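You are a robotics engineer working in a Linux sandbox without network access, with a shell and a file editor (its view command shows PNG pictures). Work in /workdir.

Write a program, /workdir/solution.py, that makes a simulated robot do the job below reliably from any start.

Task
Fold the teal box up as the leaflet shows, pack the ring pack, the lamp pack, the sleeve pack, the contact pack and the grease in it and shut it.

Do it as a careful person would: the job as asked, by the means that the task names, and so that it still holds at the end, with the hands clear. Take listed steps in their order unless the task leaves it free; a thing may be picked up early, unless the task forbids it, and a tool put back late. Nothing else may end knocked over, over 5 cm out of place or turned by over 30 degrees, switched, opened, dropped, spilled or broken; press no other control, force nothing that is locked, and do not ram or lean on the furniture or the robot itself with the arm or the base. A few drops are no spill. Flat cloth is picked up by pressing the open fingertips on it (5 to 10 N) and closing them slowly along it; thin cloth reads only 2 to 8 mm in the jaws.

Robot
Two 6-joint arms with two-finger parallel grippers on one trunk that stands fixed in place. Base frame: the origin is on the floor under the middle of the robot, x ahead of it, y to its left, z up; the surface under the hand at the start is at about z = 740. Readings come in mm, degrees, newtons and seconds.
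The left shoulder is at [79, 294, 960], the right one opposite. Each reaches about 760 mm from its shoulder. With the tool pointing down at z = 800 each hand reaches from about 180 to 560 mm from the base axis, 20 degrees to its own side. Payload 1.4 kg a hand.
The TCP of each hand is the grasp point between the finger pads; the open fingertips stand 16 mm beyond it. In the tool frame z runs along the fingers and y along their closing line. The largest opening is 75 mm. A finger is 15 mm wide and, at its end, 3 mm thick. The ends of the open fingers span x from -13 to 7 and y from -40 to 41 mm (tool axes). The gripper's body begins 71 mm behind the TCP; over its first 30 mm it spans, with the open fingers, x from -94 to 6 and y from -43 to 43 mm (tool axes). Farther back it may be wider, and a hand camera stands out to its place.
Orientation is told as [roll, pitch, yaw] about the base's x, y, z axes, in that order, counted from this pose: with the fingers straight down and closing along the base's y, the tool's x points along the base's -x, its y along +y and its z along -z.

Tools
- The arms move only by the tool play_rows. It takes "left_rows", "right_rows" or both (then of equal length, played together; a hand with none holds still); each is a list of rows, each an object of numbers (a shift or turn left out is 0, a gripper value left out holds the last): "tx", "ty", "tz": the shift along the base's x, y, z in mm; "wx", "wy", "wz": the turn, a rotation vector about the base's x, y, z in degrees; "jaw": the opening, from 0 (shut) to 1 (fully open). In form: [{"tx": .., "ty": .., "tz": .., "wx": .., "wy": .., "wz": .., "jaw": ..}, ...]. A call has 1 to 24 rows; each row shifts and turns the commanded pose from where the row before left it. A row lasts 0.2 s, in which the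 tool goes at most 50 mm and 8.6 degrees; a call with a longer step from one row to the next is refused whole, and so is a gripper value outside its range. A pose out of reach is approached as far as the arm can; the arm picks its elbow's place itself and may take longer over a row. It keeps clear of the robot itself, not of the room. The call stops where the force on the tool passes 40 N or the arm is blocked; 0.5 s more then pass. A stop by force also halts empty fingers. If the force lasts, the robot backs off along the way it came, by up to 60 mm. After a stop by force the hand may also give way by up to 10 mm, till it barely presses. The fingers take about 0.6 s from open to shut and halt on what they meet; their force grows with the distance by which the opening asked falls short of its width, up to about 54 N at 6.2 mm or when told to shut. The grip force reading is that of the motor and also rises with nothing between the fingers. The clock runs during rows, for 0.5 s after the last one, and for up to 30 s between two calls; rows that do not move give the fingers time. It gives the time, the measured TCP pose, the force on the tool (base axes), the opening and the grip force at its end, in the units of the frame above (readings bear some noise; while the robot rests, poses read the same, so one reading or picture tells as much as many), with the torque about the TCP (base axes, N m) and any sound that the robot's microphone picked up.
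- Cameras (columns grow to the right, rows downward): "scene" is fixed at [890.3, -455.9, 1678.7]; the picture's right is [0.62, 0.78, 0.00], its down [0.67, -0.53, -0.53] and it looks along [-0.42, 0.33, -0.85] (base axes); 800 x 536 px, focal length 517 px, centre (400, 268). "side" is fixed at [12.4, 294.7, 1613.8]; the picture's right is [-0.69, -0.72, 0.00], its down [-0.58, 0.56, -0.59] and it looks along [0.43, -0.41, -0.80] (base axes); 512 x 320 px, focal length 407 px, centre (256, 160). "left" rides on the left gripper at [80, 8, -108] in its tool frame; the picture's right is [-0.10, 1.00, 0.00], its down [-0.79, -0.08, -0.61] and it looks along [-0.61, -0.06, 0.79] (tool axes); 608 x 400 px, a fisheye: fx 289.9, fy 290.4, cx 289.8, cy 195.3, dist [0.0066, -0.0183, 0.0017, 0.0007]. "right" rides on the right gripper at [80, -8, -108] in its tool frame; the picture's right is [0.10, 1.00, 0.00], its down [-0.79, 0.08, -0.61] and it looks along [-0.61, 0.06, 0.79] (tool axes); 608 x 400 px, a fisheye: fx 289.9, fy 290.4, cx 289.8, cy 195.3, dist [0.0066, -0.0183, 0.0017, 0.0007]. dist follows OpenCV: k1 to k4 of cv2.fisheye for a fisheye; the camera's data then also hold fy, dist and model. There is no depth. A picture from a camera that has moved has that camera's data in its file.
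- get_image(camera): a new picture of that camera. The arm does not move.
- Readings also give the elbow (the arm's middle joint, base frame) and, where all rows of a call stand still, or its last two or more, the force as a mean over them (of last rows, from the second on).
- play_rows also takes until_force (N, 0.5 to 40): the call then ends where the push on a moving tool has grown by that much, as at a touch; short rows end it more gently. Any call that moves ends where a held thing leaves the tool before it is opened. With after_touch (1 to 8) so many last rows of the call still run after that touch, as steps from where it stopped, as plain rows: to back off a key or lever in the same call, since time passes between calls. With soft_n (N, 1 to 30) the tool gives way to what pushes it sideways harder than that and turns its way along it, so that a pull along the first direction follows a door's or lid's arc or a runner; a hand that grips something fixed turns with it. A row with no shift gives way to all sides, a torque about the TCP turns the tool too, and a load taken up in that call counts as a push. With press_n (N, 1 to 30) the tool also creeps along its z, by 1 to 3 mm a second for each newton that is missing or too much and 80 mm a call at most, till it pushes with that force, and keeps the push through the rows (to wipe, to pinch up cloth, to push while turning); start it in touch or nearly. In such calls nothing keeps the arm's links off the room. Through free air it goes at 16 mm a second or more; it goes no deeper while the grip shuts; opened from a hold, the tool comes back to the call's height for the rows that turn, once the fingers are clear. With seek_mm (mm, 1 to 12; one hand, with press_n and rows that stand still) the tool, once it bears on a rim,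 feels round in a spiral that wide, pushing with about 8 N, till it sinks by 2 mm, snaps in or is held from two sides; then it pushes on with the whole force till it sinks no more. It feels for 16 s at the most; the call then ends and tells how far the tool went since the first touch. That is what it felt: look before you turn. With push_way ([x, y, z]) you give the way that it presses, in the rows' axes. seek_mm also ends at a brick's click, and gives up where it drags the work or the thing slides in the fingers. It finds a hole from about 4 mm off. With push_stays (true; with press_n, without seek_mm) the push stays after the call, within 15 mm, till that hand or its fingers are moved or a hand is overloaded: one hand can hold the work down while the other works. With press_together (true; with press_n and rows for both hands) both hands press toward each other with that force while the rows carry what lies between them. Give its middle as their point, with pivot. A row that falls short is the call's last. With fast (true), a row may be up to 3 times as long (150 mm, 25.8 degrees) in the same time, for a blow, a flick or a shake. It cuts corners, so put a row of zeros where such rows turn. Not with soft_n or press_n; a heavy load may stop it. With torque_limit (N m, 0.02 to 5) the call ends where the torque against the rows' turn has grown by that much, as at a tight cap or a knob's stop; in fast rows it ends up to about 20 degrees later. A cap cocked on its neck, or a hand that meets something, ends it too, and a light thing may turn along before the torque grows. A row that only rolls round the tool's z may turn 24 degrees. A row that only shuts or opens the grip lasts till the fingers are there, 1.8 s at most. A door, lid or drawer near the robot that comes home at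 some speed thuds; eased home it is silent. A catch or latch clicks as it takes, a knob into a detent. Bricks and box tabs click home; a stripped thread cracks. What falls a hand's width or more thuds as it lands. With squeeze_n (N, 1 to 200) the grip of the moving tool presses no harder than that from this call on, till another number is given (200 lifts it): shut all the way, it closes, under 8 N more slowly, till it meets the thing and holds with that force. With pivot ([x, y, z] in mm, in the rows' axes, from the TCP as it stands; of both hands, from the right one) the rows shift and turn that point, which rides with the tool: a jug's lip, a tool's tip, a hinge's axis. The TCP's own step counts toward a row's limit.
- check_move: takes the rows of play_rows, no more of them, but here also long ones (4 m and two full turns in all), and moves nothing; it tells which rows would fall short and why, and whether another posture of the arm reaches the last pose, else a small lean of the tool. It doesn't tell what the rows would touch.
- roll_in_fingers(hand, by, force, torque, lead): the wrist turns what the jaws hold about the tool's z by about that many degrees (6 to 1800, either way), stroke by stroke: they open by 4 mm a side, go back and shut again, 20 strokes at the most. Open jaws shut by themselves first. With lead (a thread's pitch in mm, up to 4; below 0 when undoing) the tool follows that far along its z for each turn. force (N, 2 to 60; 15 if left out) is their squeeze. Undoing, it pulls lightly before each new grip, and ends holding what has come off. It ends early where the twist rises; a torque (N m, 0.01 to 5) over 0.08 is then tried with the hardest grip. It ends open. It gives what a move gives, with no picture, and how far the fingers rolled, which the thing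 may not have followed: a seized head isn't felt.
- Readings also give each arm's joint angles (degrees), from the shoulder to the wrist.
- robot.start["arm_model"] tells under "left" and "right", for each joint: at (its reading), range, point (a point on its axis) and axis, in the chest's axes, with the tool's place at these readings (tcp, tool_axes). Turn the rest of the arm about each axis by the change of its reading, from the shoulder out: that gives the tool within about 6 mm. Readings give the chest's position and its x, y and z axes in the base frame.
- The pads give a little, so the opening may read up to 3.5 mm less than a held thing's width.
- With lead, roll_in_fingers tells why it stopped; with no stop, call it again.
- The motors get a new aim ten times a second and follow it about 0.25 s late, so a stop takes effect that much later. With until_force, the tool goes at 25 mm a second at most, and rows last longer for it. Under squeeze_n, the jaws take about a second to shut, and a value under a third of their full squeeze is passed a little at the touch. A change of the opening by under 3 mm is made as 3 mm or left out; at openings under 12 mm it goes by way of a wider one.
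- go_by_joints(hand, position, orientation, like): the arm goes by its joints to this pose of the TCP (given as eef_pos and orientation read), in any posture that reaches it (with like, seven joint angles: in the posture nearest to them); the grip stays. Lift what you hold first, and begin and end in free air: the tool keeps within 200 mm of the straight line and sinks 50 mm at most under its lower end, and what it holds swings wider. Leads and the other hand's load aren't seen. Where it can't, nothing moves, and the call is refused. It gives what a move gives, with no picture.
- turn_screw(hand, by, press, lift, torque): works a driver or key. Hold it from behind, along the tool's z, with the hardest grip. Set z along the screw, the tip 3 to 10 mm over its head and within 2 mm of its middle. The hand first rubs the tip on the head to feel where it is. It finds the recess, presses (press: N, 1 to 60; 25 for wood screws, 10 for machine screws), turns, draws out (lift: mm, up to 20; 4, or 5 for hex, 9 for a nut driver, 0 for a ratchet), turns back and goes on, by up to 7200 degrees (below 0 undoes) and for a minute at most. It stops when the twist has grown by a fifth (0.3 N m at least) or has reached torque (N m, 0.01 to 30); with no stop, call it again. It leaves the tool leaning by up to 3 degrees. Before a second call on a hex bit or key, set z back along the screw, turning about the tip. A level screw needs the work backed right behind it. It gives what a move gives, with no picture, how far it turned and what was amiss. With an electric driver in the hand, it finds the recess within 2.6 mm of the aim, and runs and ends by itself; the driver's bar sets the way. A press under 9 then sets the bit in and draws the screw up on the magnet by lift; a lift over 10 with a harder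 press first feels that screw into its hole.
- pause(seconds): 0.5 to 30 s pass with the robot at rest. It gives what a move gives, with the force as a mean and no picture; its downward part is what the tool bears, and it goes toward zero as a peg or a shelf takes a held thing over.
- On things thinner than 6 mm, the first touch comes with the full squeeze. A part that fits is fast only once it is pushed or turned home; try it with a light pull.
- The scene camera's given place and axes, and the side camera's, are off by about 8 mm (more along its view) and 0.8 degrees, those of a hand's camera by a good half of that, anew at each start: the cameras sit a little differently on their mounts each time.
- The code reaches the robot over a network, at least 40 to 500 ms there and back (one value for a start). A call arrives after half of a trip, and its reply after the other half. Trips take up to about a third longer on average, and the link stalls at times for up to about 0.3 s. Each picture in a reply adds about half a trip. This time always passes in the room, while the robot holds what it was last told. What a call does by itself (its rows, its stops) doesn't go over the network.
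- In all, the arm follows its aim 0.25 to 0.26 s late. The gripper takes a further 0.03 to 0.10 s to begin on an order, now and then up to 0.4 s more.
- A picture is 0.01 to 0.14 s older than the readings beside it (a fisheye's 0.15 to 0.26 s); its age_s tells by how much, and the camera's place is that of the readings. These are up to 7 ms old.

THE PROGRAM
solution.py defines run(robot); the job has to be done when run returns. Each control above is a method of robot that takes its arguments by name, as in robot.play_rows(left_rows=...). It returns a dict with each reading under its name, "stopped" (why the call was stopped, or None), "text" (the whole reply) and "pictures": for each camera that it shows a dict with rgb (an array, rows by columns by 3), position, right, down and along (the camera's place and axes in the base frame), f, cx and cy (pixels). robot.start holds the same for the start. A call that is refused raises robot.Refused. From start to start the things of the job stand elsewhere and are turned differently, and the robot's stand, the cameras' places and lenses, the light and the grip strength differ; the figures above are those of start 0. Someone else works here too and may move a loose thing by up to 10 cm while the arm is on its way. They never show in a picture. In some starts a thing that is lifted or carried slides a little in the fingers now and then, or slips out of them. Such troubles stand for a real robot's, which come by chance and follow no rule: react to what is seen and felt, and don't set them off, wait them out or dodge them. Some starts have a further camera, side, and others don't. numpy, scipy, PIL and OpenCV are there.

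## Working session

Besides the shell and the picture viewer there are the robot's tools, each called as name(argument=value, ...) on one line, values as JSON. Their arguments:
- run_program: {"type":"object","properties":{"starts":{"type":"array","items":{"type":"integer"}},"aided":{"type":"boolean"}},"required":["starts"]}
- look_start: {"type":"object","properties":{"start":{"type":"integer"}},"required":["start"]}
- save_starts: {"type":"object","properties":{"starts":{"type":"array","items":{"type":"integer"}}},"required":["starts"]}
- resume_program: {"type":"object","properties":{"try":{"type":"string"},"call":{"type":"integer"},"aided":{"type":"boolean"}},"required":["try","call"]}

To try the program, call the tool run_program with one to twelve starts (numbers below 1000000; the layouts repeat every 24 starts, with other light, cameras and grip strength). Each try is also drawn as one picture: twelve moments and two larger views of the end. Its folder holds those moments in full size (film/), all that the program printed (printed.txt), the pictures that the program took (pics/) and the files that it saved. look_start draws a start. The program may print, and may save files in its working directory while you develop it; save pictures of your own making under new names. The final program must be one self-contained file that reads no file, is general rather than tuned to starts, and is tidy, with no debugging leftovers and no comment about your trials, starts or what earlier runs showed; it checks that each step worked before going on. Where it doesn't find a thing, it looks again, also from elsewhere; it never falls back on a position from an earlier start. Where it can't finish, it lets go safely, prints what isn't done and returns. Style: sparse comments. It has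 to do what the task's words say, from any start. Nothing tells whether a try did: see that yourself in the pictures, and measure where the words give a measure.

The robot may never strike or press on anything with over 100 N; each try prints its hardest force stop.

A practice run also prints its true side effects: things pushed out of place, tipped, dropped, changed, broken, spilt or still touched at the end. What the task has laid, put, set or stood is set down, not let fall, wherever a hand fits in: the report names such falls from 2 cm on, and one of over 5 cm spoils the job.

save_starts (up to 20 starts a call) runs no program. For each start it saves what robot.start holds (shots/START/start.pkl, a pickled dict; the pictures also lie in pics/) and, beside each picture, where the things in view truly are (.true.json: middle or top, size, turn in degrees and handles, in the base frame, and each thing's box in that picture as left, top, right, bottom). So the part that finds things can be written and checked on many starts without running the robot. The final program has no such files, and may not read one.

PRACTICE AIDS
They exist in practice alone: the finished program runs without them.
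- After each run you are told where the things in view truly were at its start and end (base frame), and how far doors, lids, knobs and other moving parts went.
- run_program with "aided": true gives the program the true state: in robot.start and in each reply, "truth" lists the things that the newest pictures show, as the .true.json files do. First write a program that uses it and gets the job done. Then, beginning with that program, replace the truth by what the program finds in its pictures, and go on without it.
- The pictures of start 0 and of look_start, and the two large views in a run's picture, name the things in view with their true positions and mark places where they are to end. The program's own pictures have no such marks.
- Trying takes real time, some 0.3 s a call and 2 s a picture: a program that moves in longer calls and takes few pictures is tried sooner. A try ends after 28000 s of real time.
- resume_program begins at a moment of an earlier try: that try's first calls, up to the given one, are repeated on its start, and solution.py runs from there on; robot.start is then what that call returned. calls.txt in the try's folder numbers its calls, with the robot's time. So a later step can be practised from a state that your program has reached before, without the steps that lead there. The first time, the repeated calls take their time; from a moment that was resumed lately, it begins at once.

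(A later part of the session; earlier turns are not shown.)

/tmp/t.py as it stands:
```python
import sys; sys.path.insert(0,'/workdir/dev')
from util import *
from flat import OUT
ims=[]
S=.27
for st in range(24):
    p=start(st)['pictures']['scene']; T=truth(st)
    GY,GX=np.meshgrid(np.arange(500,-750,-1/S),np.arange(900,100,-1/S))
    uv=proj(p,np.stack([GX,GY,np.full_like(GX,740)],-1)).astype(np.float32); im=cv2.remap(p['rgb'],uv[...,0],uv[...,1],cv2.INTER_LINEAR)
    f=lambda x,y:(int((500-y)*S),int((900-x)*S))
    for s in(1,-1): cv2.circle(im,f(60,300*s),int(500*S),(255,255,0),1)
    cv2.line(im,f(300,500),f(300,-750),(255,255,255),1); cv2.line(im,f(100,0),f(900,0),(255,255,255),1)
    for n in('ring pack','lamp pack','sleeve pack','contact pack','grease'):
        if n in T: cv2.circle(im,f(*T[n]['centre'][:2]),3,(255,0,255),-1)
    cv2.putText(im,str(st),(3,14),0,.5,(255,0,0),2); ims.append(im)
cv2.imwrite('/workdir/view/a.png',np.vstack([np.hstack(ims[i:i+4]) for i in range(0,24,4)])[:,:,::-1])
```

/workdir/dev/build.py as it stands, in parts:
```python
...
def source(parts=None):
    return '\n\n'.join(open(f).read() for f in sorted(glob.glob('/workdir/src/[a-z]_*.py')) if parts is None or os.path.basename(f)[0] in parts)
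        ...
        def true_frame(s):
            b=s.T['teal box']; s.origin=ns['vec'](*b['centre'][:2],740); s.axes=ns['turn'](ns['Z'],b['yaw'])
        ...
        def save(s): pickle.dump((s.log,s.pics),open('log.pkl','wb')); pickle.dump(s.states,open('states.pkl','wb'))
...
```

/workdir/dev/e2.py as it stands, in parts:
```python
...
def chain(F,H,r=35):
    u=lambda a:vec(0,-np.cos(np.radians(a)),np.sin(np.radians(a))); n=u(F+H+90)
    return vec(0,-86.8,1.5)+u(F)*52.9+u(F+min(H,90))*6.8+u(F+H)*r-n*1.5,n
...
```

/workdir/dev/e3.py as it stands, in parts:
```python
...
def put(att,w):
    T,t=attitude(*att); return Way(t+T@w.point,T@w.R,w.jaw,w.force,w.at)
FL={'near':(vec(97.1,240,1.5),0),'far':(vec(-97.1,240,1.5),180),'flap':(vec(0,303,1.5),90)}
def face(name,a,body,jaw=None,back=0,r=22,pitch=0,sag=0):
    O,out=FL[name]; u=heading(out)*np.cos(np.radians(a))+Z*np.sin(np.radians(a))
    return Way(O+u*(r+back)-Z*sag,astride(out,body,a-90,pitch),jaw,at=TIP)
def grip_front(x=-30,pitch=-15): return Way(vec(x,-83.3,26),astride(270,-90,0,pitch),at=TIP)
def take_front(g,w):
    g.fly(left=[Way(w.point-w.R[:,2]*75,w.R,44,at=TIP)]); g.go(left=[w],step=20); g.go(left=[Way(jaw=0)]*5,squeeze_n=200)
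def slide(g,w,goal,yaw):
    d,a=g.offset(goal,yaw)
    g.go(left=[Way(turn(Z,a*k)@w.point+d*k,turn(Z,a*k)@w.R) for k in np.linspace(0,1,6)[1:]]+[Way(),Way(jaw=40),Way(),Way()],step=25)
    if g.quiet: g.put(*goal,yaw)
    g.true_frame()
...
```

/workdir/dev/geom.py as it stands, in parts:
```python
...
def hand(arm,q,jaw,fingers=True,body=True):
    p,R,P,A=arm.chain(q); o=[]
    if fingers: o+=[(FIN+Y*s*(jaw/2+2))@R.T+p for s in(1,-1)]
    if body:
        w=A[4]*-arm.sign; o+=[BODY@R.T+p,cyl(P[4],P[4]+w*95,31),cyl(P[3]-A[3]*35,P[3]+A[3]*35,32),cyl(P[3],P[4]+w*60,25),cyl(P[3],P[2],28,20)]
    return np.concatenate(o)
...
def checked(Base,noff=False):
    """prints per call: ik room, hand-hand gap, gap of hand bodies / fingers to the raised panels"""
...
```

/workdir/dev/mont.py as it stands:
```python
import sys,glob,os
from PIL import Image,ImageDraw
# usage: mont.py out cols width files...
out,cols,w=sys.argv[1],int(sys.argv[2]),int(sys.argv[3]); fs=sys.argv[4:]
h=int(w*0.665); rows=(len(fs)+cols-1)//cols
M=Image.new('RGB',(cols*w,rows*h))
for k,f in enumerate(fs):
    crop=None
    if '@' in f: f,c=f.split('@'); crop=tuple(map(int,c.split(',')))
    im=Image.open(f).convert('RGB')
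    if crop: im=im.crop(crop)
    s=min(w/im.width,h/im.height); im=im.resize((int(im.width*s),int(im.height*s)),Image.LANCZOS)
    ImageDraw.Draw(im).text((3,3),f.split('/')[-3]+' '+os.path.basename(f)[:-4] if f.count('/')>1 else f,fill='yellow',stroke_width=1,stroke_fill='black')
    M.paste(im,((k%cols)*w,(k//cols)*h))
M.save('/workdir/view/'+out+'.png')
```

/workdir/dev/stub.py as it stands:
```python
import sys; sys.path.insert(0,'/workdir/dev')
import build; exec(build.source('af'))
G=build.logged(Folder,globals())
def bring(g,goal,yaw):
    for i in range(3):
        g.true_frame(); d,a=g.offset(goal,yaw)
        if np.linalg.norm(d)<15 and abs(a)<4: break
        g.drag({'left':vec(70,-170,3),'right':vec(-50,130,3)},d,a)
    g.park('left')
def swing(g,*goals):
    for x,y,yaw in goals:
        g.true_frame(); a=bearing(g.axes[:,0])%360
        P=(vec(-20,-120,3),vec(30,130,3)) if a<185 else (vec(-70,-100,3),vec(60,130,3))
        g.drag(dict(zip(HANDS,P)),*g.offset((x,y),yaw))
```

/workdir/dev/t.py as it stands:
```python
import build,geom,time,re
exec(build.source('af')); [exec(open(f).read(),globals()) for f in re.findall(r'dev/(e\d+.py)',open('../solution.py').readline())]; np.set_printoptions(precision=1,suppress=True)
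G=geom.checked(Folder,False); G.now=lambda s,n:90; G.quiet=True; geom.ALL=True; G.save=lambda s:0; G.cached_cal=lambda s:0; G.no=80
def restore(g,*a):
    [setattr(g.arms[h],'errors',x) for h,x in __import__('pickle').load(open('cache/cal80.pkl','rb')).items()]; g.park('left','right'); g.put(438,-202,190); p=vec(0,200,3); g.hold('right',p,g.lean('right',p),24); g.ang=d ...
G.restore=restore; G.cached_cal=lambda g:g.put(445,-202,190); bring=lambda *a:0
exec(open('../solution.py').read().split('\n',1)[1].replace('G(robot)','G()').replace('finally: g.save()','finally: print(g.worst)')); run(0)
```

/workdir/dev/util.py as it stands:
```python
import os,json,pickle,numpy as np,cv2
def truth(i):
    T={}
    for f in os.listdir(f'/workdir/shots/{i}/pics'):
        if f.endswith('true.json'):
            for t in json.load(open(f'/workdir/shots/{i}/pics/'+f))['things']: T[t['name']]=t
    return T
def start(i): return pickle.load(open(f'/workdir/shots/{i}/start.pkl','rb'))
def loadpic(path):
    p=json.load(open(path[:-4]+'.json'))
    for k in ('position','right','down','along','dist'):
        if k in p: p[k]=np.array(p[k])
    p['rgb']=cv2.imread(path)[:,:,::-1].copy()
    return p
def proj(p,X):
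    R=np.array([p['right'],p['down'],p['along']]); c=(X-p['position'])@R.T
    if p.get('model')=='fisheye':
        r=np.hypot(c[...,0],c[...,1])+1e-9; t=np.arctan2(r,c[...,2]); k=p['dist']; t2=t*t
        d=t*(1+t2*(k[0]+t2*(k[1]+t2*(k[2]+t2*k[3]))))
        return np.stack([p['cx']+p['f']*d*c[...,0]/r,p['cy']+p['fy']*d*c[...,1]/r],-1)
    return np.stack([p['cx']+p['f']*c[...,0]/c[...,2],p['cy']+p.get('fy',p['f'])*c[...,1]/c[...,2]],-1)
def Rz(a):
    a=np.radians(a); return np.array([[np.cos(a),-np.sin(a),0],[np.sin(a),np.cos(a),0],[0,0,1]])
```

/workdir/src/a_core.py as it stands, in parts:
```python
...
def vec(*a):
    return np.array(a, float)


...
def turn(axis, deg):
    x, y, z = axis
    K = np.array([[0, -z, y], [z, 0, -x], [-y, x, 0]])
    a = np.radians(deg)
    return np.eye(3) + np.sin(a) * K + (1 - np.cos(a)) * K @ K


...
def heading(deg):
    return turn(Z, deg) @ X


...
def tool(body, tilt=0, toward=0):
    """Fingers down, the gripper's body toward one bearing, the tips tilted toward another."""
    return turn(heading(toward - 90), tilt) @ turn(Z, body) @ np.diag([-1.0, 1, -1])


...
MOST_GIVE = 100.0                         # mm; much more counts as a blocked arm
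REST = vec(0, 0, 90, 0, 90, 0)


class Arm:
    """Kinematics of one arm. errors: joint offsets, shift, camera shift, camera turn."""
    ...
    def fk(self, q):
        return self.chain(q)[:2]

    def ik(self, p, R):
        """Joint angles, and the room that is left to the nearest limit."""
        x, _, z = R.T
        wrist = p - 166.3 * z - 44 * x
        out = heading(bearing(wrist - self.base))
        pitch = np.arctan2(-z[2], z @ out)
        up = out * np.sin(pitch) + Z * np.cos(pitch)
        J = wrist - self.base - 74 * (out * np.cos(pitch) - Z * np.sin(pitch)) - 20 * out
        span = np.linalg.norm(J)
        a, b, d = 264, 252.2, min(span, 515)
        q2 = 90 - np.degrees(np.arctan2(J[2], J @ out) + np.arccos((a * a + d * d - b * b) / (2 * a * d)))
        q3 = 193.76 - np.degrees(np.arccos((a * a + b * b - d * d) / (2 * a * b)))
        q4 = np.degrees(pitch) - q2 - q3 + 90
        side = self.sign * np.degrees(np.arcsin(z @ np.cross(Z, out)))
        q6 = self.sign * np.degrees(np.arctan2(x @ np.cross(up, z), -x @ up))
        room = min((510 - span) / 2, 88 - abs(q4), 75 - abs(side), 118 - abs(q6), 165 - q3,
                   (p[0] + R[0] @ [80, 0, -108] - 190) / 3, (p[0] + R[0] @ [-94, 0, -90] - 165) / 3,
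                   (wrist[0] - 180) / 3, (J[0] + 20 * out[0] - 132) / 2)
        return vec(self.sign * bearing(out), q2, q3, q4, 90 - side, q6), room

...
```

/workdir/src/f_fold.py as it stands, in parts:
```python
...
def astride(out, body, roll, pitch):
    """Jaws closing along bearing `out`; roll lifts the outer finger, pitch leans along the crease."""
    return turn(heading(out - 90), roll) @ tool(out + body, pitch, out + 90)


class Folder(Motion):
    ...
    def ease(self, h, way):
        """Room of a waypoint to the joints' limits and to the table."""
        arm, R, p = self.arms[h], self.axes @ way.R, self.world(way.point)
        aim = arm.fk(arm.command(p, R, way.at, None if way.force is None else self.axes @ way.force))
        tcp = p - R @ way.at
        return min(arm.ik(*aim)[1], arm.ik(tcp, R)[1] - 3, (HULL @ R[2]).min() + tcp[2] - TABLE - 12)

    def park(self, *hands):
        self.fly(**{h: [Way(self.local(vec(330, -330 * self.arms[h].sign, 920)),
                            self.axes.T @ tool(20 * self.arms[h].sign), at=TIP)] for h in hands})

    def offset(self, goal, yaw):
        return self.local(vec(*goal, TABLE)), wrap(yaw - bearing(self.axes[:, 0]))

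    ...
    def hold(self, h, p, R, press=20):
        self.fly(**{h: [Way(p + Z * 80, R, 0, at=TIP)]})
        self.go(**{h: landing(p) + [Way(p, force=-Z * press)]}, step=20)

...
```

```bash
cd /workdir/dev; cat > s1.py <<'E'
import build,geom,pickle,itertools,sys,warnings; warnings.simplefilter('ignore')
exec(build.source('af')); [exec(open(f).read(),globals()) for f in ('e1.py','e2.py','e3.py')]; np.set_printoptions(precision=1,suppress=True)
from scipy.optimize import differential_evolution
G=geom.checked(Folder,False); g=G()
for h,x in pickle.load(open('cache/cal80.pkl','rb')).items(): g.arms[h].errors=x
def rooms(name,body,v,lb):
    x,y,yaw,r0,n0,r1,n1,p0,p1,gx,gp=v; gx,gp=25,-12; g.put(x,y,yaw); first,last=38,{'near':125,'flap':130,'far':135}[name]
    grip=Way(vec(gx,-83.3,26),astride(270,lb,0,gp),at=TIP)
    R=[put((r0,n0),face(name,first,body,back=60,pitch=p0)),put((r0,n0),face(name,first,body,pitch=p0)),put((r1,n1),face(name,last,body,pitch=p1)),put((r1,n1),face(name,70,body,back=45,pitch=p1))]
    L=[put(a,grip) for a in ((0,0),(r0,n0),(r1,n1))]
    clear=put((r0,n0),face(name,0,body,r=30)).point[2]
    return [g.ease('right',w) for w in R],[g.ease('left',w) for w in L],clear
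for name,body in eval(sys.argv[1]):
    lb=-90
    def cost(v):
        a,b,c=rooms(name,body,v,lb)
        return -min(14,*a,*b,c-35)+.02*abs(v[0]-440)+.03*abs(v[1]+170)+.06*abs(v[2]-190)+.05*(abs(v[3])+abs(v[5])+v[4]+v[6])+.05*abs(v[7])+.2*abs(v[8]-v[7])
    r=differential_evolution(cost,[(380,520),(-250,-30),(130,206),(-25,55),(0,20),(-25,35),(0,20),(-25,25),(-25,25),(0,1),(0,1)],maxiter=50,popsize=6,seed=1,polish=False)
    a,b,c=rooms(name,body,r.x,lb); print(name,body,lb,r.x[:9].round(),np.round(a),np.round(b),round(c),flush=True)
E
(python3 s1.py "[('near',90),('flap',90)]" & python3 s1.py "[('far',90),('far',-90)]"; wait) 2>&1 | grep -v Warn
```

```text
far 90 -90 [446. -37. 141.  48.   0.   1.   9.  12.  12.] [13. 20. 13. 13.] [16. 21. 14.] 172
near 90 -90 [ 421. -135.  193.  -19.   12.   11.    1.   -1.   -0.] [20. 31. 15. 18.] [21. 14. 18.] 144
far -90 -90 [448. -94. 159.  53.   5.   3.   0.  23.  24.] [10. 23. 10. 10.] [11. 15. 18.] 202
flap 90 -90 [ 429. -135.  177.    2.    8.    1.    2.   24.   24.] [16. 22. 30. 28.] [15. 31. 19.] 62
```

```bash
cd /workdir; cat >> dev/e3.py <<'E'
def carry(g,w,goal,yaw):
    d,a=g.offset(goal,yaw); n=int(np.linalg.norm(d)/25+abs(a)/5)+2
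    g.go(left=[Way(turn(Z,a*k)@w.point+d*k+Z*3,turn(Z,a*k)@w.R) for k in np.linspace(0,1,n)[1:]],step=25)
    g.origin=vec(*goal,TABLE); g.axes=turn(Z,yaw); g.go(left=[w])
def bend(g,grip,name,att,end,pitch,first=38,last=130,body=90,sag=8):
    mix=lambda k:tuple(np.array(att)*(1-k)+np.array(end)*k); F=lambda a,**k:face(name,a,body,pitch=pitch,**k)
    w=put(att,F(0,sag=sag,r=30)); R=put(att,F(first)).R
    g.go(left=[put((att[0]*k,att[1]*k),grip) for k in (.25,.5,.75,1)],step=20)
    g.fly(right=[Way(w.point-R[:,2]*60,R,64,at=TIP)])
    g.go(right=[Way(w.point-R[:,2]*30),Way(w.point)],step=20)
    g.go(right=[Way(jaw=0)]*2+[put(att,F(first,sag=sag))]*4,squeeze_n=200)
    ks=np.linspace(0,1,int((last-first)/7)+1)[1:]
    g.go(right=[put(mix(k),F(first+(last-first)*k,sag=sag*(1-k))) for k in ks],left=[put(mix(k),grip) for k in ks])
    rest=.56*last; ks=np.linspace(0,1,int((last-rest)/7)+2)[1:]
    g.go(right=[put(end,F(last+(rest-last)*k)) for k in ks]+[Way(jaw=30)]*3+[put(end,F(rest,jaw=30,back=45))])
    g.go(right=[Way(g.tip('right')+Z*40)])
    g.go(left=[put((end[0]*k,end[1]*k),grip) for k in (.6,.3,0)],step=20)
E
cat > solution.py <<'E'
exec(open('/workdir/dev/stub.py').read()); exec(open('/workdir/dev/e1.py').read()); exec(open('/workdir/dev/e2.py').read()); exec(open('/workdir/dev/e3.py').read())
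def run(robot):
    g=G(robot); g.restore('049_start80',95); g.ang=dict(R=90,L=90,RBe=80,LBe=80,RFe=90,LFe=90,F=90,T=90,I=90)
    try:
        g.true_frame(); g.park('left')
        p=vec(30,-83,57); g.hold('right',p,tool(180,5,190),15)
        for f in (28,36): g.go(right=[Way(force=-Z*f)]*5,step=10)
        g.go(right=[Way(),Way(p+Z*60),Way(vec(0,150,150))])
        w=grip_front(25,-22); take_front(g,w); slide(g,w,(421,-135),193)
        w=grip_front(25,-12); g.go(left=[w]); g.go(left=[Way(jaw=0)]*5)
        bend(g,w,'near',(-19,12),(11,1),0,last=125)
        carry(g,w,(429,-135),177); bend(g,w,'flap',(2,8),(1,2),24)
        carry(g,w,(446,-50),146); bend(g,w,'far',(49,0),(1,7),13,last=135)
    except Trouble as e: print(e)
    finally: g.save()
E
cd dev; python3 t.py
```

```text
go  t=18 room 24 gap 999 body 12 rT
take_front  t=24 room 0 gap 102 body 123 lR
go  t=26 room 1 gap 99 body 54 lR
go  t=28 room 1 gap 99 body 54 lR
go  t=30 room 7 gap 112 body 52 lT
[np.float64(0.07135548681654313), np.float64(98.55257368119588), np.float64(11.578216075261196)]
```

```bash
cd /workdir; sed -i 's/w=grip_front(25,-22); take_front/w=grip_front(45,-27); take_front/' solution.py; cd dev; python3 t.py
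```

```text
go  t=18 room 24 gap 999 body 12 rT
[np.float64(8.934451027440446), np.float64(107.78210401613144), np.float64(11.578216075261196)]
```

resume_program(try="049_start80", call=95, aided=true)

```text
start 80: the program ran to its end; ended at 302 s after 25 calls; force stops 0; side effects: kitbox front is still touched; kitbox inner is still touched; picture: runs/050_start80/film.png
truly, at the start (base frame, mm): teal box middle [505.0, 21.0, 741.0], turned 161.0 degrees; ring pack middle [612.0, 309.0, 750.0], turned -54.0 degrees; teal box inside top [505.0, 19.0, 743.0], turned 161.0 degrees; lamp pack middle [536.0, 373.0, 751.0], turned -38.0 degrees; sleeve pack middle [393.0, 244.0, 750.0], turned -137.0 degrees; contact pack middle [462.0, 310.0, 749.0], turned 155.0 degrees; grease middle [301.0, 219.0, 750.0], turned -89.0 degrees; teal box right back ear middle [347.0, -43.0, 741.0], turned to 0.0 degrees (shut 90.0, open 0.0); teal box right side middle [384.0, 63.0, 741.0], turned to 0.0 degrees (shut 90.0, open 0.0); teal box right lid wing middle [320.0, -152.0, 741.0], turned to 0.0 degrees (shut 90.0, open 0.0); teal box back wall middle [468.0, -86.0, 741.0], turned to -0.0 degrees (shut 90.0, open 0.0); teal box right front ear middle [422.0, 169.0, 741.0], turned to -0.0 degrees (shut 90.0, open 0.0); teal box lid middle [432.0, -188.0, 741.0], turned to 0.0 degrees (shut 90.0, open 0.0); green patch lead middle [287.0, 473.0, 743.0]; green patch plug middle [405.0, 439.0, 745.0], turned -78.0 degrees; teal box front wall middle [543.0, 128.0, 741.0], turned to -0.0 degrees (shut 90.0, open 0.0)
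truly, at the end (base frame, mm): teal box middle [426.0, -129.0, 754.0], turned 177.0 degrees; ring pack middle [612.0, 309.0, 750.0], turned -54.0 degrees; teal box inside top [426.0, -130.0, 755.0], turned 177.0 degrees; lamp pack middle [536.0, 373.0, 751.0], turned -38.0 degrees; sleeve pack middle [393.0, 244.0, 750.0], turned -137.0 degrees; contact pack middle [462.0, 310.0, 749.0], turned 155.0 degrees; grease middle [301.0, 219.0, 750.0], turned -89.0 degrees; teal box wall top middle [430.0, -40.0, 798.0], turned to 80.4 degrees (shut 90.0, open 0.0); teal box inner wall middle [430.0, -46.0, 773.0], turned to 100.0 degrees (shut 90.0, open 0.0); teal box front wall middle [431.0, -39.0, 771.0], turned to 89.6 degrees (shut 90.0, open 0.0); teal box right front ear middle [358.0, -38.0, 770.0], turned to 89.6 degrees (shut 90.0, open 0.0); teal box lid flap middle [406.0, -450.0, 791.0], turned to 0.1 degrees (shut 90.0, open 0.0); teal box left front ear middle [503.0, -47.0, 773.0], turned to 89.6 degrees (shut 90.0, open 0.0); teal box right side middle [324.0, -119.0, 778.0], turned to 88.8 degrees (shut 90.0, open 0.0); teal box right lid wing middle [305.0, -343.0, 793.0], turned to 61.8 degrees (shut 90.0, open 0.0); teal box lid middle [412.0, -348.0, 778.0], turned to 3.3 degrees (shut 90.0, open 0.0)
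truly, parts that move: teal box right back ear turns from 90 (shut) to 0 (open) degrees: 0 at the start, 0 to 77.3 on the way, 77.1 at the end; teal box right side turns from 90 (shut) to 0 (open) degrees: 0 at the start, 0 to 90.9 on the way, 88.8 at the end; teal box right lid wing turns from 90 (shut) to 0 (open) degrees: 0 at the start, 0 to 122.1 on the way, 61.8 at the end; teal box back wall turns from 90 (shut) to 0 (open) degrees: -0 at the start, -2.8 to 0.1 on the way, -2.5 at the end; teal box right front ear turns from 90 (shut) to 0 (open) degrees: -0 at the start, -0 to 89.8 on the way, 89.6 at the end; teal box lid turns from 90 (shut) to 0 (open) degrees: 0 at the start, 0 to 5.9 on the way, 3.3 at the end; teal box front wall turns from 90 (shut) to 0 (open) degrees: -0 at the start, -0 to 89.9 on the way, 89.6 at the end; teal box wall top turns from 90 (shut) to 0 (open) degrees: 69.7 at the start, 69.7 to 81.7 on the way, 80.4 at the end
```

```bash
cd /workdir; cat runs/050*/out.txt
```

```text
#96 park t=249 l[15 -536 178] e[-5 2 -2] F[-7 1 1] o0/37 | 434,-198,189 B=-1 F=90 I=99 LBe=78 RBe=77 RFe=90 R=89 T=80
#97 hold t=252 r[30 -83 140] e[0 0 3] F[-7 -2 0] o0/41 | 434,-198,189 L=89
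#98 go t=255 ['heard: click, click'] r[28 -84 57] e[-2 -1 0] F[-3 -1 16] o0/42 | 434,-198,189 
#99 go t=257 r[32 -84 53] e[2 -1 -4] F[-2 0 26] o0/42 | 434,-198,189 B=0
#100 go t=260 r[34 -82 48] e[4 1 -9] F[-2 0 30] o0/42 | 434,-198,189 I=98 T=82
#101 go t=263 r[2 151 153] e[2 1 3] F[8 -3 -3] o0/42 | 434,-198,189 Lid=3
#102 take_front t=266 l[79 -83 93] e[0 1 0] F[-2 6 1] o44/0 | 434,-198,189 I=97
#103 go t=267 l[46 -83 27] e[1 0 1] F[2 -4 0] o44/0 | 434,-198,189 
#104 go t=270 l[45 -81 27] e[0 2 1] F[0 0 0] o9/55 | 434,-197,189 t0 z743 I=99 T=81
#105 go t=273 l[53 -139 26] e[0 5 0] F[0 1 0] o40/0 | 421,-138,192 B=-1 T=80
#106 go t=274 l[23 -83 28] e[-2 0 2] F[6 -8 1] o40/0 | 421,-138,192 
#107 go t=276 l[23 -83 25] e[-2 1 -1] F[1 -2 0] o9/55 | 420,-135,192 t0 z743 I=100 Lid=4 T=81
#108 go t=278 l[8 -93 64] e[-1 -4 -3] F[8 -8 0] o9/55 | 429,-127,192 t21 z790 
#109 bend t=281 r[127 225 183] e[-1 -1 0] F[-2 2 2] o64/0 | 429,-127,192 t21 z790 
#110 go t=283 r[94 234 136] e[0 0 3] F[1 0 1] o64/0 | 429,-127,192 t21 z790 
#111 go t=285 r[76 229 144] e[-2 -3 2] F[2 0 0] o2/55 | 432,-122,194 t21 z788 Lid=6 Rw=36 T=80
#112 go t=288 l[32 -83 39] e[0 1 -2] F[-5 7 -1] o9/55 r[87 242 33] e[-3 2 5] F[6 -3 3] o2/55 | 417,-135,191 t10 z759 B=-2 Lid=2 Rw=122
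#113 go t=292 r[132 241 65] e[-2 2 -1] F[-2 3 -3] o30/0 | 418,-133,192 t10 z759 Lid=3 Rw=62
#114 go t=293 r[132 241 103] e[1 0 -2] F[0 0 -4] o30/0 | 418,-134,192 t10 z759 
#115 go t=294 l[26 -82 27] e[1 1 1] F[5 -9 0] o9/56 | 418,-137,191 t1 z744 
#116 go t=296 l[-7 -89 29] e[-1 -1 0] F[6 -6 -1] o9/55 | 427,-130,177 t1 z745 
#117 go t=297 l[24 -84 29] e[-1 -1 3] F[2 -1 0] o9/55 | 428,-130,176 t1 z745 
#118 go t=298 l[25 -88 27] e[0 -1 -2] F[-2 2 0] o9/55 | 426,-129,177 t7 z754 
#119 bend t=300 stopped in row 6 (right hand): the arm was blocked; the commanded pose is now the measured one ['the right forearm leant on something, up to 12 N', 'stops so far: 1'] r[56 307 109] e[28 -60 15] F[-1 0 0] o64/0 | 426,-129,177 t7 z754 
#120 go t=302 stopped in row 3 (right hand): the arm was blocked; the commanded pose is now the measured one ['the right forearm leant on something, up to 31 N', 'stops so far: 2'] r[58 304 110] e[56 -26 54] F[-3 2 0] o64/0 | 426,-129,177 t7 z754 
a move was stopped
```

```bash
cd /workdir/dev; python3 - <<'E'
import pickle,build,geom
exec(build.source('af')); np.set_printoptions(precision=0,suppress=True)
log,pics=pickle.load(open('/workdir/runs/050_start80/log.pkl','rb'))
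a=Arm('right')
for r in log[-2:]:
    R=Rotation.from_euler("xyz",r["right_orientation"],degrees=True).as_matrix()@tool(0); q=a.ik(vec(*r['right_eef_pos']),R)[0]
    print(q,r['right_joint angles'],a.chain(q)[2],r['right_eef_pos']); P=geom.hand(a,q,64); print(P[P[:,1].argmin()])
print(log[-1]['text'])
E
python3 mont.py a 3 530 ../runs/050_start80/film/11* ../shots/8/pics/000_scene.png ../shots/1/pics/000_scene.png ../shots/2/pics/000_scene.png ../shots/3/pics/000_scene.png ../shots/4/pics/000_scene.png
```

```text
[-46.  20. 115.  38.  57.   5.] [-45.7, 19.7, 0.0, 115.5, 37.6, 56.5, 5.1] [[  60. -300.  960.]
 [  74. -314.  960.]
 [ 136. -378. 1208.]
 [ 286. -532. 1077.]
 [ 293. -539. 1003.]
 [ 293. -539. 1003.]] [342.5, -453.8, 862.4]
[ 337. -628. 1012.]
[-45.  20. 114.  40.  57.   5.] [-45.4, 20.5, 0.0, 114.5, 39.6, 56.9, 5.4] [[  60. -300.  960.]
 [  74. -314.  960.]
 [ 139. -380. 1207.]
 [ 291. -533. 1077.]
 [ 296. -538. 1003.]
 [ 296. -538. 1003.]] [341.1, -450.1, 862.5]
[ 340. -627. 1009.]
time: 301.7
left_eef_pos: [407.0, -30.5, 784.5]
left_orientation: [-6.1, -9.8, -2.2]
left_ft_force: [1.3, -3.0, -1.3]
left_ft_torque: [0.07, -0.02, 0.02]
left_opening: 8.6
left_finger_force: 55.3
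left_joint angles: [40.8, 52.8, 0.0, 72.5, 43.3, 91.2, 38.0]
left_elbow: [233.8, 149.9, 1120.0]
right_eef_pos: [341.1, -450.1, 862.5]
right_orientation: [33.4, -2.4, -49.9]
right_ft_force: [2.7, -2.6, -0.3]
right_ft_torque: [0.1, -0.05, 0.07]
right_opening: 64.0
right_finger_force: 0.1
right_joint angles: [-45.4, 20.5, 0.0, 114.5, 39.6, 56.9, 5.4]
right_elbow: [139.0, -380.0, 1207.0]
right joints allow a turn about the tool's z of: [120.0, -130.0]
the right forearm leant on something, up to 31 N
chest position: [0.0, 0.0, 960.1]
chest axes: [[1.0, 0.0001, 0.0001], [-0.0001, 1.0, 0.0], [-0.0001, 0.0, 1.0]]
stops so far: 2
stopped in row 3 (right hand): the arm was blocked; the commanded pose is now the measured one
```

View /workdir/view/a.png

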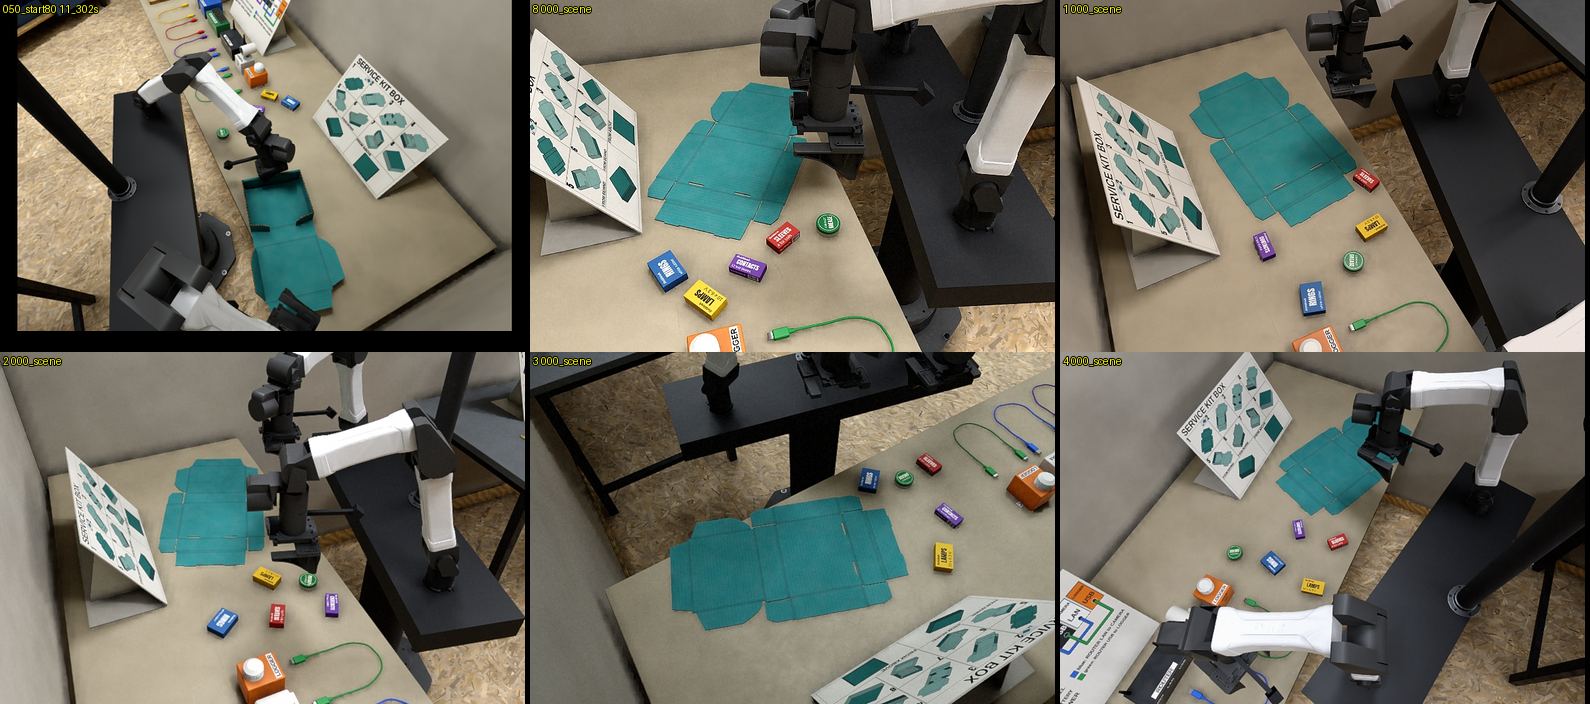

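```bash
cd /workdir/dev; cat top.py util.py | head -70; cat mont.py
```

```text
from util import *; import sys
ims=[]
for st in map(int,sys.argv[1:]):
    s=start(st); S=0.5
    GX,GY=np.meshgrid(np.arange(1100,0,-1/S),np.arange(600,-800,-1/S),indexing='ij')
    X=np.stack([GX,GY,np.full_like(GX,741)],-1); p=s['pictures']['scene']; uv=proj(p,X).astype(np.float32)
    im=cv2.remap(p['rgb'],uv[...,0],uv[...,1],cv2.INTER_LINEAR)
    px=lambda x,y:(int((600-y)*S),int((1100-x)*S))
    for y in (300,-300):
        cv2.circle(im,px(60,y),int(490*S),(255,255,0),1); cv2.circle(im,px(60,y),4,(255,0,0),-1)
    for x in range(0,1100,100):
        for y in range(-800,700,100): cv2.circle(im,px(x,y),1,(255,0,0),-1)
    cv2.putText(im,str(st),(5,20),0,.7,(255,255,0),2); ims.append(im)
cv2.imwrite('/workdir/view/a.png',np.vstack([np.hstack(ims[i:i+2]) for i in range(0,len(ims),2)])[:,:,::-1])
import os,json,pickle,numpy as np,cv2
def truth(i):
    T={}
    for f in os.listdir(f'/workdir/shots/{i}/pics'):
        if f.endswith('true.json'):
            for t in json.load(open(f'/workdir/shots/{i}/pics/'+f))['things']: T[t['name']]=t
    return T
def start(i): return pickle.load(open(f'/workdir/shots/{i}/start.pkl','rb'))
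def loadpic(path):
    p=json.load(open(path[:-4]+'.json'))
    for k in ('position','right','down','along','dist'):
        if k in p: p[k]=np.array(p[k])
    p['rgb']=cv2.imread(path)[:,:,::-1].copy()
    return p
def proj(p,X):
    R=np.array([p['right'],p['down'],p['along']]); c=(X-p['position'])@R.T
    if p.get('model')=='fisheye':
        r=np.hypot(c[...,0],c[...,1])+1e-9; t=np.arctan2(r,c[...,2]); k=p['dist']; t2=t*t
        d=t*(1+t2*(k[0]+t2*(k[1]+t2*(k[2]+t2*k[3]))))
        return np.stack([p['cx']+p['f']*d*c[...,0]/r,p['cy']+p['fy']*d*c[...,1]/r],-1)
    return np.stack([p['cx']+p['f']*c[...,0]/c[...,2],p['cy']+p.get('fy',p['f'])*c[...,1]/c[...,2]],-1)
def Rz(a):
    a=np.radians(a); return np.array([[np.cos(a),-np.sin(a),0],[np.sin(a),np.cos(a),0],[0,0,1]])
import sys,glob,os
from PIL import Image,ImageDraw
# usage: mont.py out cols width files...
out,cols,w=sys.argv[1],int(sys.argv[2]),int(sys.argv[3]); fs=sys.argv[4:]
h=int(w*0.665); rows=(len(fs)+cols-1)//cols
M=Image.new('RGB',(cols*w,rows*h))
for k,f in enumerate(fs):
    crop=None
    if '@' in f: f,c=f.split('@'); crop=tuple(map(int,c.split(',')))
    im=Image.open(f).convert('RGB')
    if crop: im=im.crop(crop)
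    s=min(w/im.width,h/im.height); im=im.resize((int(im.width*s),int(im.height*s)),Image.LANCZOS)
    ImageDraw.Draw(im).text((3,3),f.split('/')[-3]+' '+os.path.basename(f)[:-4] if f.count('/')>1 else f,fill='yellow',stroke_width=1,stroke_fill='black')
    M.paste(im,((k%cols)*w,(k//cols)*h))
M.save('/workdir/view/'+out+'.png')
```

```bash
cd /workdir/dev; cat > top2.py <<'E'
from util import *; import sys
ims=[]; S=0.3
for st in map(int,sys.argv[2:]):
    s=start(st)
    GX,GY=np.meshgrid(np.arange(1050,100,-1/S),np.arange(450,-850,-1/S),indexing='ij')
    X=np.stack([GX,GY,np.full_like(GX,741)],-1); p=s['pictures']['scene']; uv=proj(p,X).astype(np.float32)
    im=cv2.remap(p['rgb'],uv[...,0],uv[...,1],cv2.INTER_LINEAR)
    px=lambda x,y:(int((450-y)*S),int((1050-x)*S))
    for x in range(200,1100,100):
        for y in range(-800,500,100): cv2.circle(im,px(x,y),2 if y in(0,-600) else 1,(255,0,0) if x!=400 else (0,0,255),-1)
    cv2.putText(im,str(st),(5,20),0,.7,(255,255,0),2); ims.append(im)
n=int(sys.argv[1]); cv2.imwrite('/workdir/view/a.png',np.vstack([np.hstack(ims[i:i+n]) for i in range(0,len(ims),n)])[:,:,::-1])
E
python3 top2.py 4 $(seq 0 23)
```

```text
(no output)
```

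View /workdir/view/a.png

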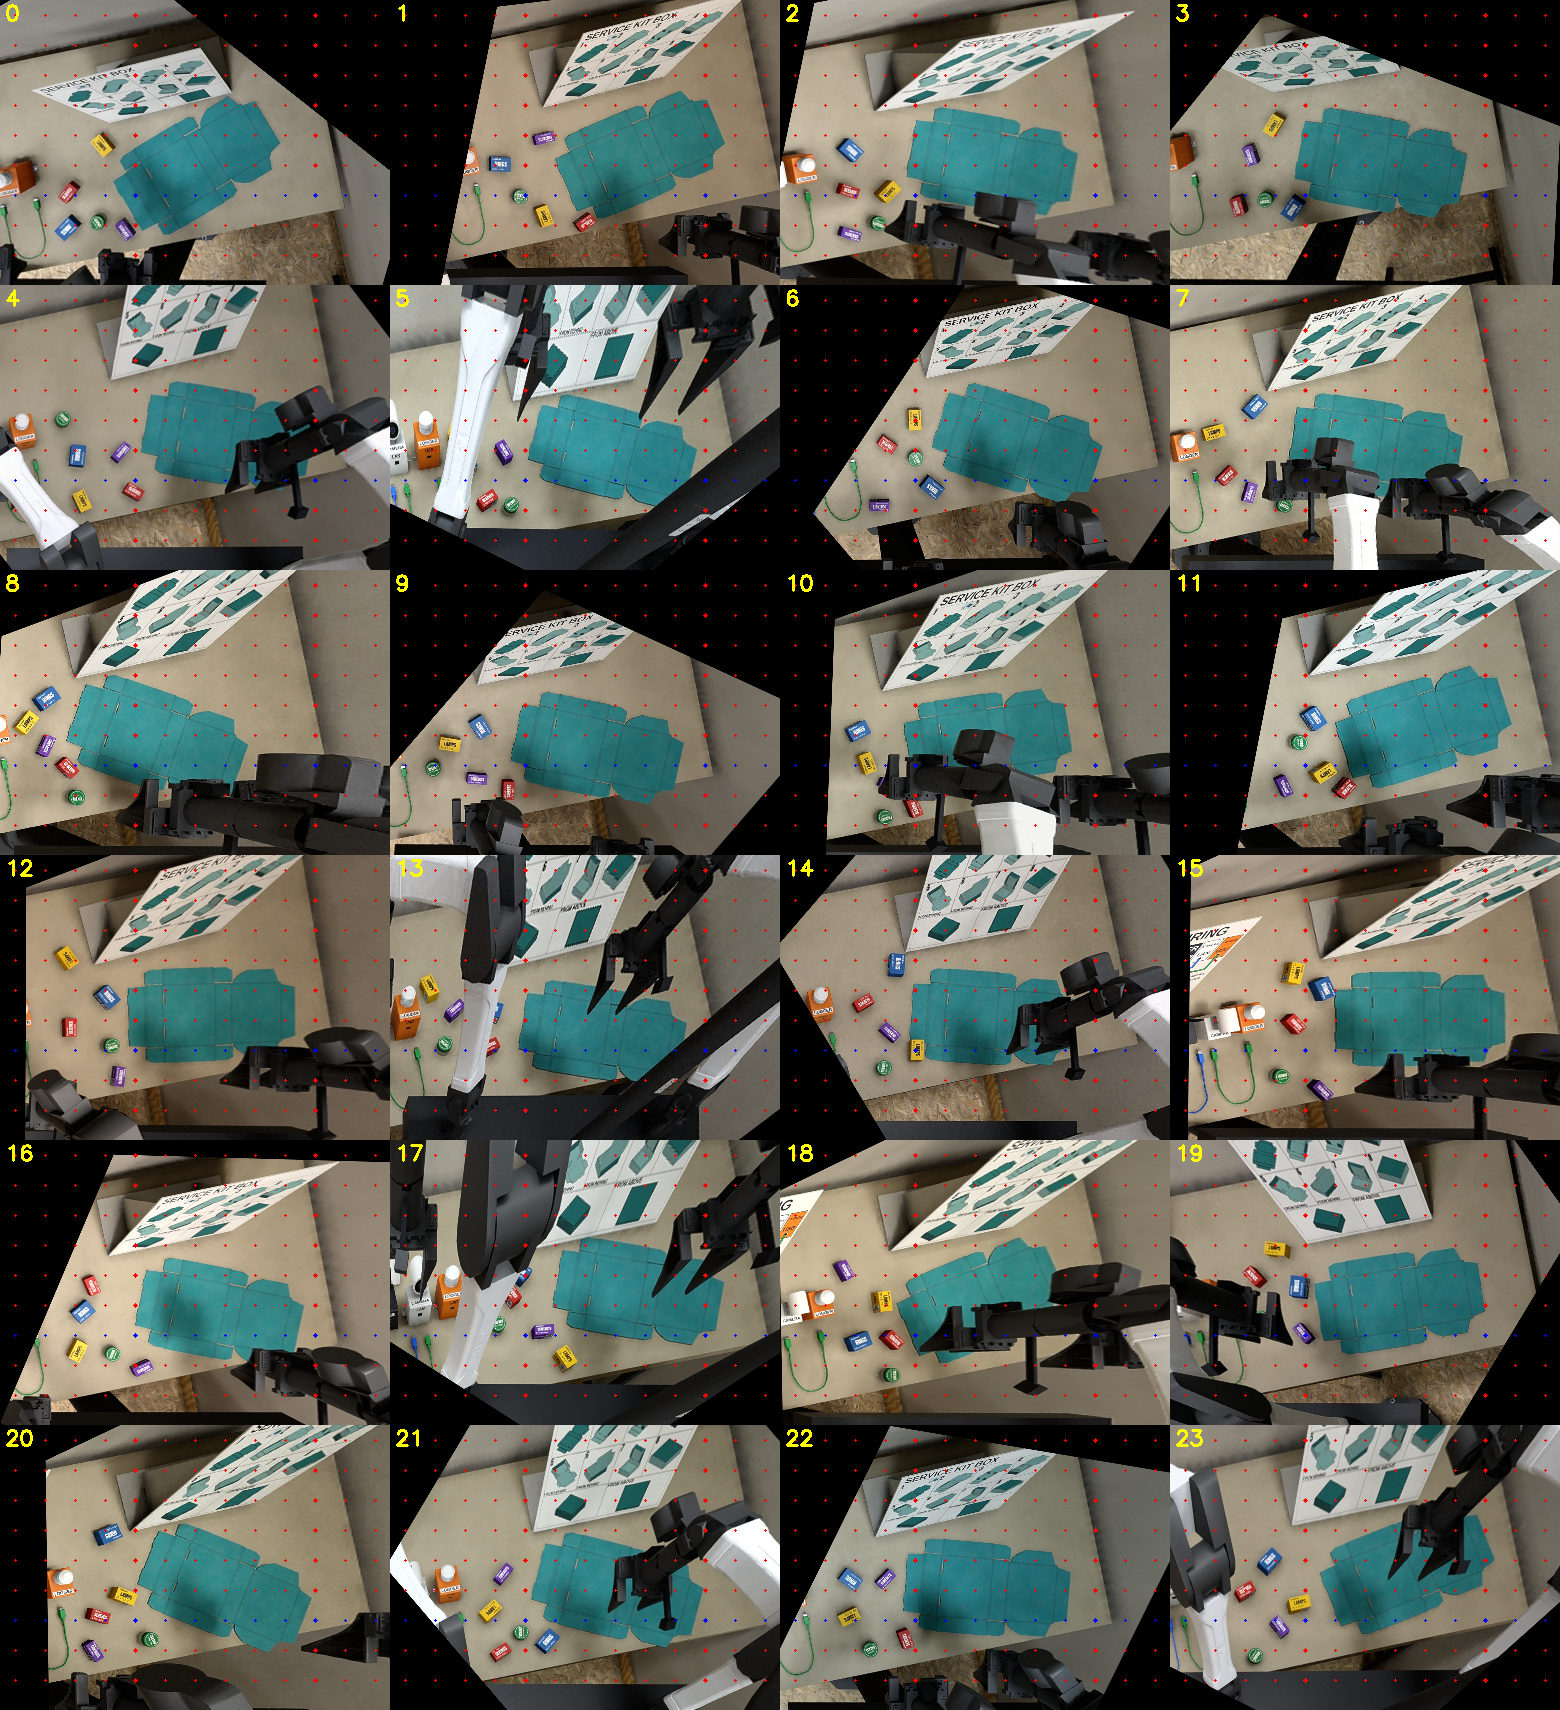

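```bash
cd /workdir/dev; ls ../runs/050_start80/film; python3 mont.py a 2 780 ../runs/050_start80/film/11* ../runs/050_start80/film.png@0,600,1280,1000
```

```text
00_214s.png
01_227s.png
02_227s.png
03_240s.png
04_255s.png
05_255s.png
06_270s.png
07_270s.png
08_285s.png
09_300s.png
10_300s.png
11_302s.png
```

View /workdir/runs/050_start80/film.png

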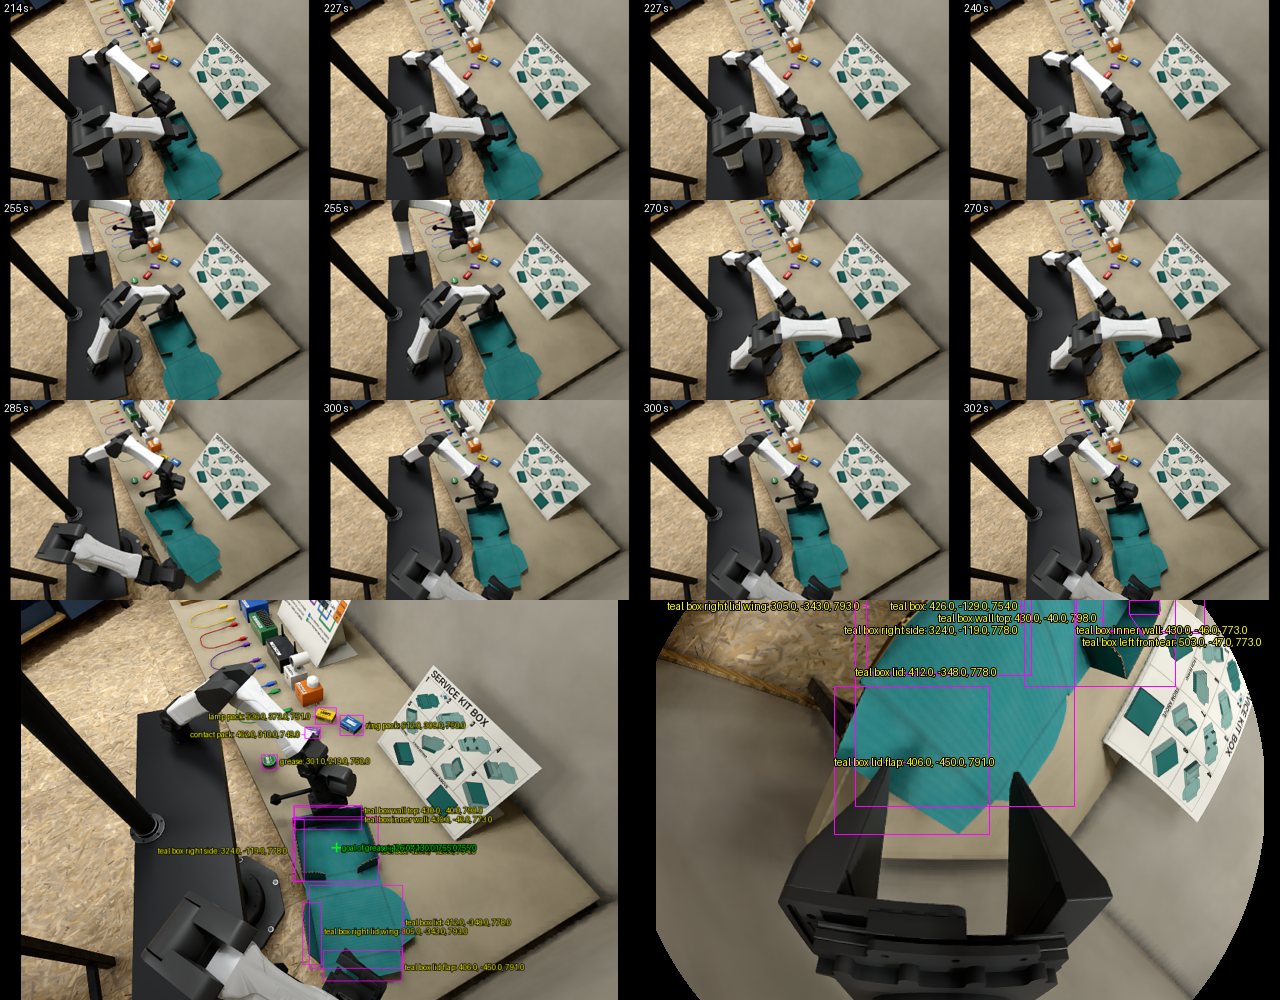

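```bash
cd /workdir/dev; python3 - <<'E'
import re
s=open('../src/a_core.py').read()
s=s.replace("""(wrist[0] - 180) / 3, (J[0] + 20 * out[0] - 132) / 2)""","""(wrist[0] - 180) / 3, (J[0] + 20 * out[0] - 132) / 2,
                   (min((wrist + 110 * (out * np.sin(pitch) + Z * np.cos(pitch)) * 0 + 110 * up) @ ALONG, wrist @ ALONG - 20) - WALL - 40) / 3)""".replace("110 * (out * np.sin(pitch) + Z * np.cos(pitch)) * 0 + ",""))
s=s.replace("REST = vec(0, 0, 90, 0, 90, 0)","REST = vec(0, 0, 90, 0, 90, 0)\nALONG, WALL = heading(102), -672.0        # the arms keep to the left of this plane")
open('../src/a_core.py','w').write(s)
E
python3 - <<'E'
import build
exec(build.source('af')); a=Arm('right'); q=vec(-45.4,20.5,114.5,39.6,56.9,5.4); p,R=a.fk(q); print(a.ik(p,R), vec(340,-615,0)@ALONG, vec(340,-672,0)@ALONG)
E
sed -i "s/(-250,-30),(130,206)/(-250,-30),(125,206)/; s/gx,gp=25,-12/gx,gp=35,-15/" s1.py
(python3 s1.py "[('near',90),('flap',90)]" & python3 s1.py "[('far',90),('flap',-90)]"; wait) 2>&1 | grep -v Warn
```

```text
(array([-45.4       ,  20.50882813, 114.49210806,  39.59906382,
        56.9       ,   5.4       ]), np.float64(-16.15725244351624)) -672.2507493293288 -728.0051625711557
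far 90 -90 [466. -43. 139.  44.   0.   2.   7.  16.  13.] [14. 26. 15. 15.] [16. 21. 15.] 163
near 90 -90 [ 435. -152.  199.  -14.   10.   10.    3.   11.   12.] [15. 23. 16. 19.] [14. 19. 17.] 109
flap -90 -90 [ 400. -118.  181.   13.   20.   35.   16.  -12.  -17.] [-19. -14. -15. -19.] [18.  9. -3.] 163
flap 90 -90 [437. -31. 164.  -0.  20.  -1.   2.   3.   3.] [15. 20. 26. 20.] [41. 45. 41.] 144
```

```bash
cd /workdir; cat >> dev/e3.py <<'E'
def lay(g,name,start=60,r=30,press=9,dwell=20):
    O,out=FL[name]; O=O-Y*10*(name!='flap'); e=heading(out); W=[]
    for a in list(range(start,166,15))+[174]:
        c,s=np.cos(np.radians(a)),np.sin(np.radians(a)); u=e*c+Z*s; n=Z*c-e*s
        W.append(Way(O+u*r-n*(1.5+3.5*s),force=n*np.interp(a,(start,110,174),(0,3.5,5))))
    p=O+e*45+Z*24
    _,*best=max((min(12,*(g.ease('right',Way(q,astride(out,b,ro,pi),at=TIP)) for q in (p,p+Z*60,W[-1].point)))-.1*abs(ro+10)-.1*abs(pi),b,ro,pi) for b in (90,-90) for ro in range(-30,31,10) for pi in range(-30,31,10))
    print('lay',_,best); R=astride(out,*best)
    g.fly(right=[Way(p+Z*60,R,0,at=TIP)])
    g.go(right=[Way(p)]+W,step=15)
    g.go(right=[Way(force=-Z*press)]*dwell)
    g.go(right=[Way(),Way(O+Z*33-e*15),Way(O+Z*45+e*20),Way(O+Z*90+e*20)],step=20)
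E
cat > solution.py <<'E'
exec(open('/workdir/dev/stub.py').read()); exec(open('/workdir/dev/e1.py').read()); exec(open('/workdir/dev/e2.py').read()); exec(open('/workdir/dev/e3.py').read())
def run(robot):
    g=G(robot); g.restore('050_start80',115); g.ang=dict(R=90,L=90,RBe=80,LBe=80,RFe=90,LFe=90,F=90,T=90,I=90)
    try:
        w=grip_front(25,-12)
        if g.quiet: g.put(421,-135,193); g.park('right'); take_front(g,w)
        carry(g,w,(437,-31),164); bend(g,w,'flap',(0,20),(0,2),3)
        carry(g,w,(460,-43),141); bend(g,w,'far',(45,0),(2,7),14,last=135)
        carry(g,w,(465,-90),183)
        for n in ('far','flap','near'): lay(g,n)
    except Trouble as e: print(e)
    finally: g.save()
E
cd dev; python3 t.py
```

```text
go  t=39 room 8 gap 999 body 63 lT
go  t=40 room 8 gap 999 body 61 lT
go  t=59 room 8 gap 999 body 61 lT
lay 9.0 [90, 20, 0]
lay 10.013400994709059 [90, 0, 0]
lay 12.0 [90, -10, 0]
[np.float64(7.784512729069974), np.float64(119.84277100791755), np.float64(35.8491837255076)]
```

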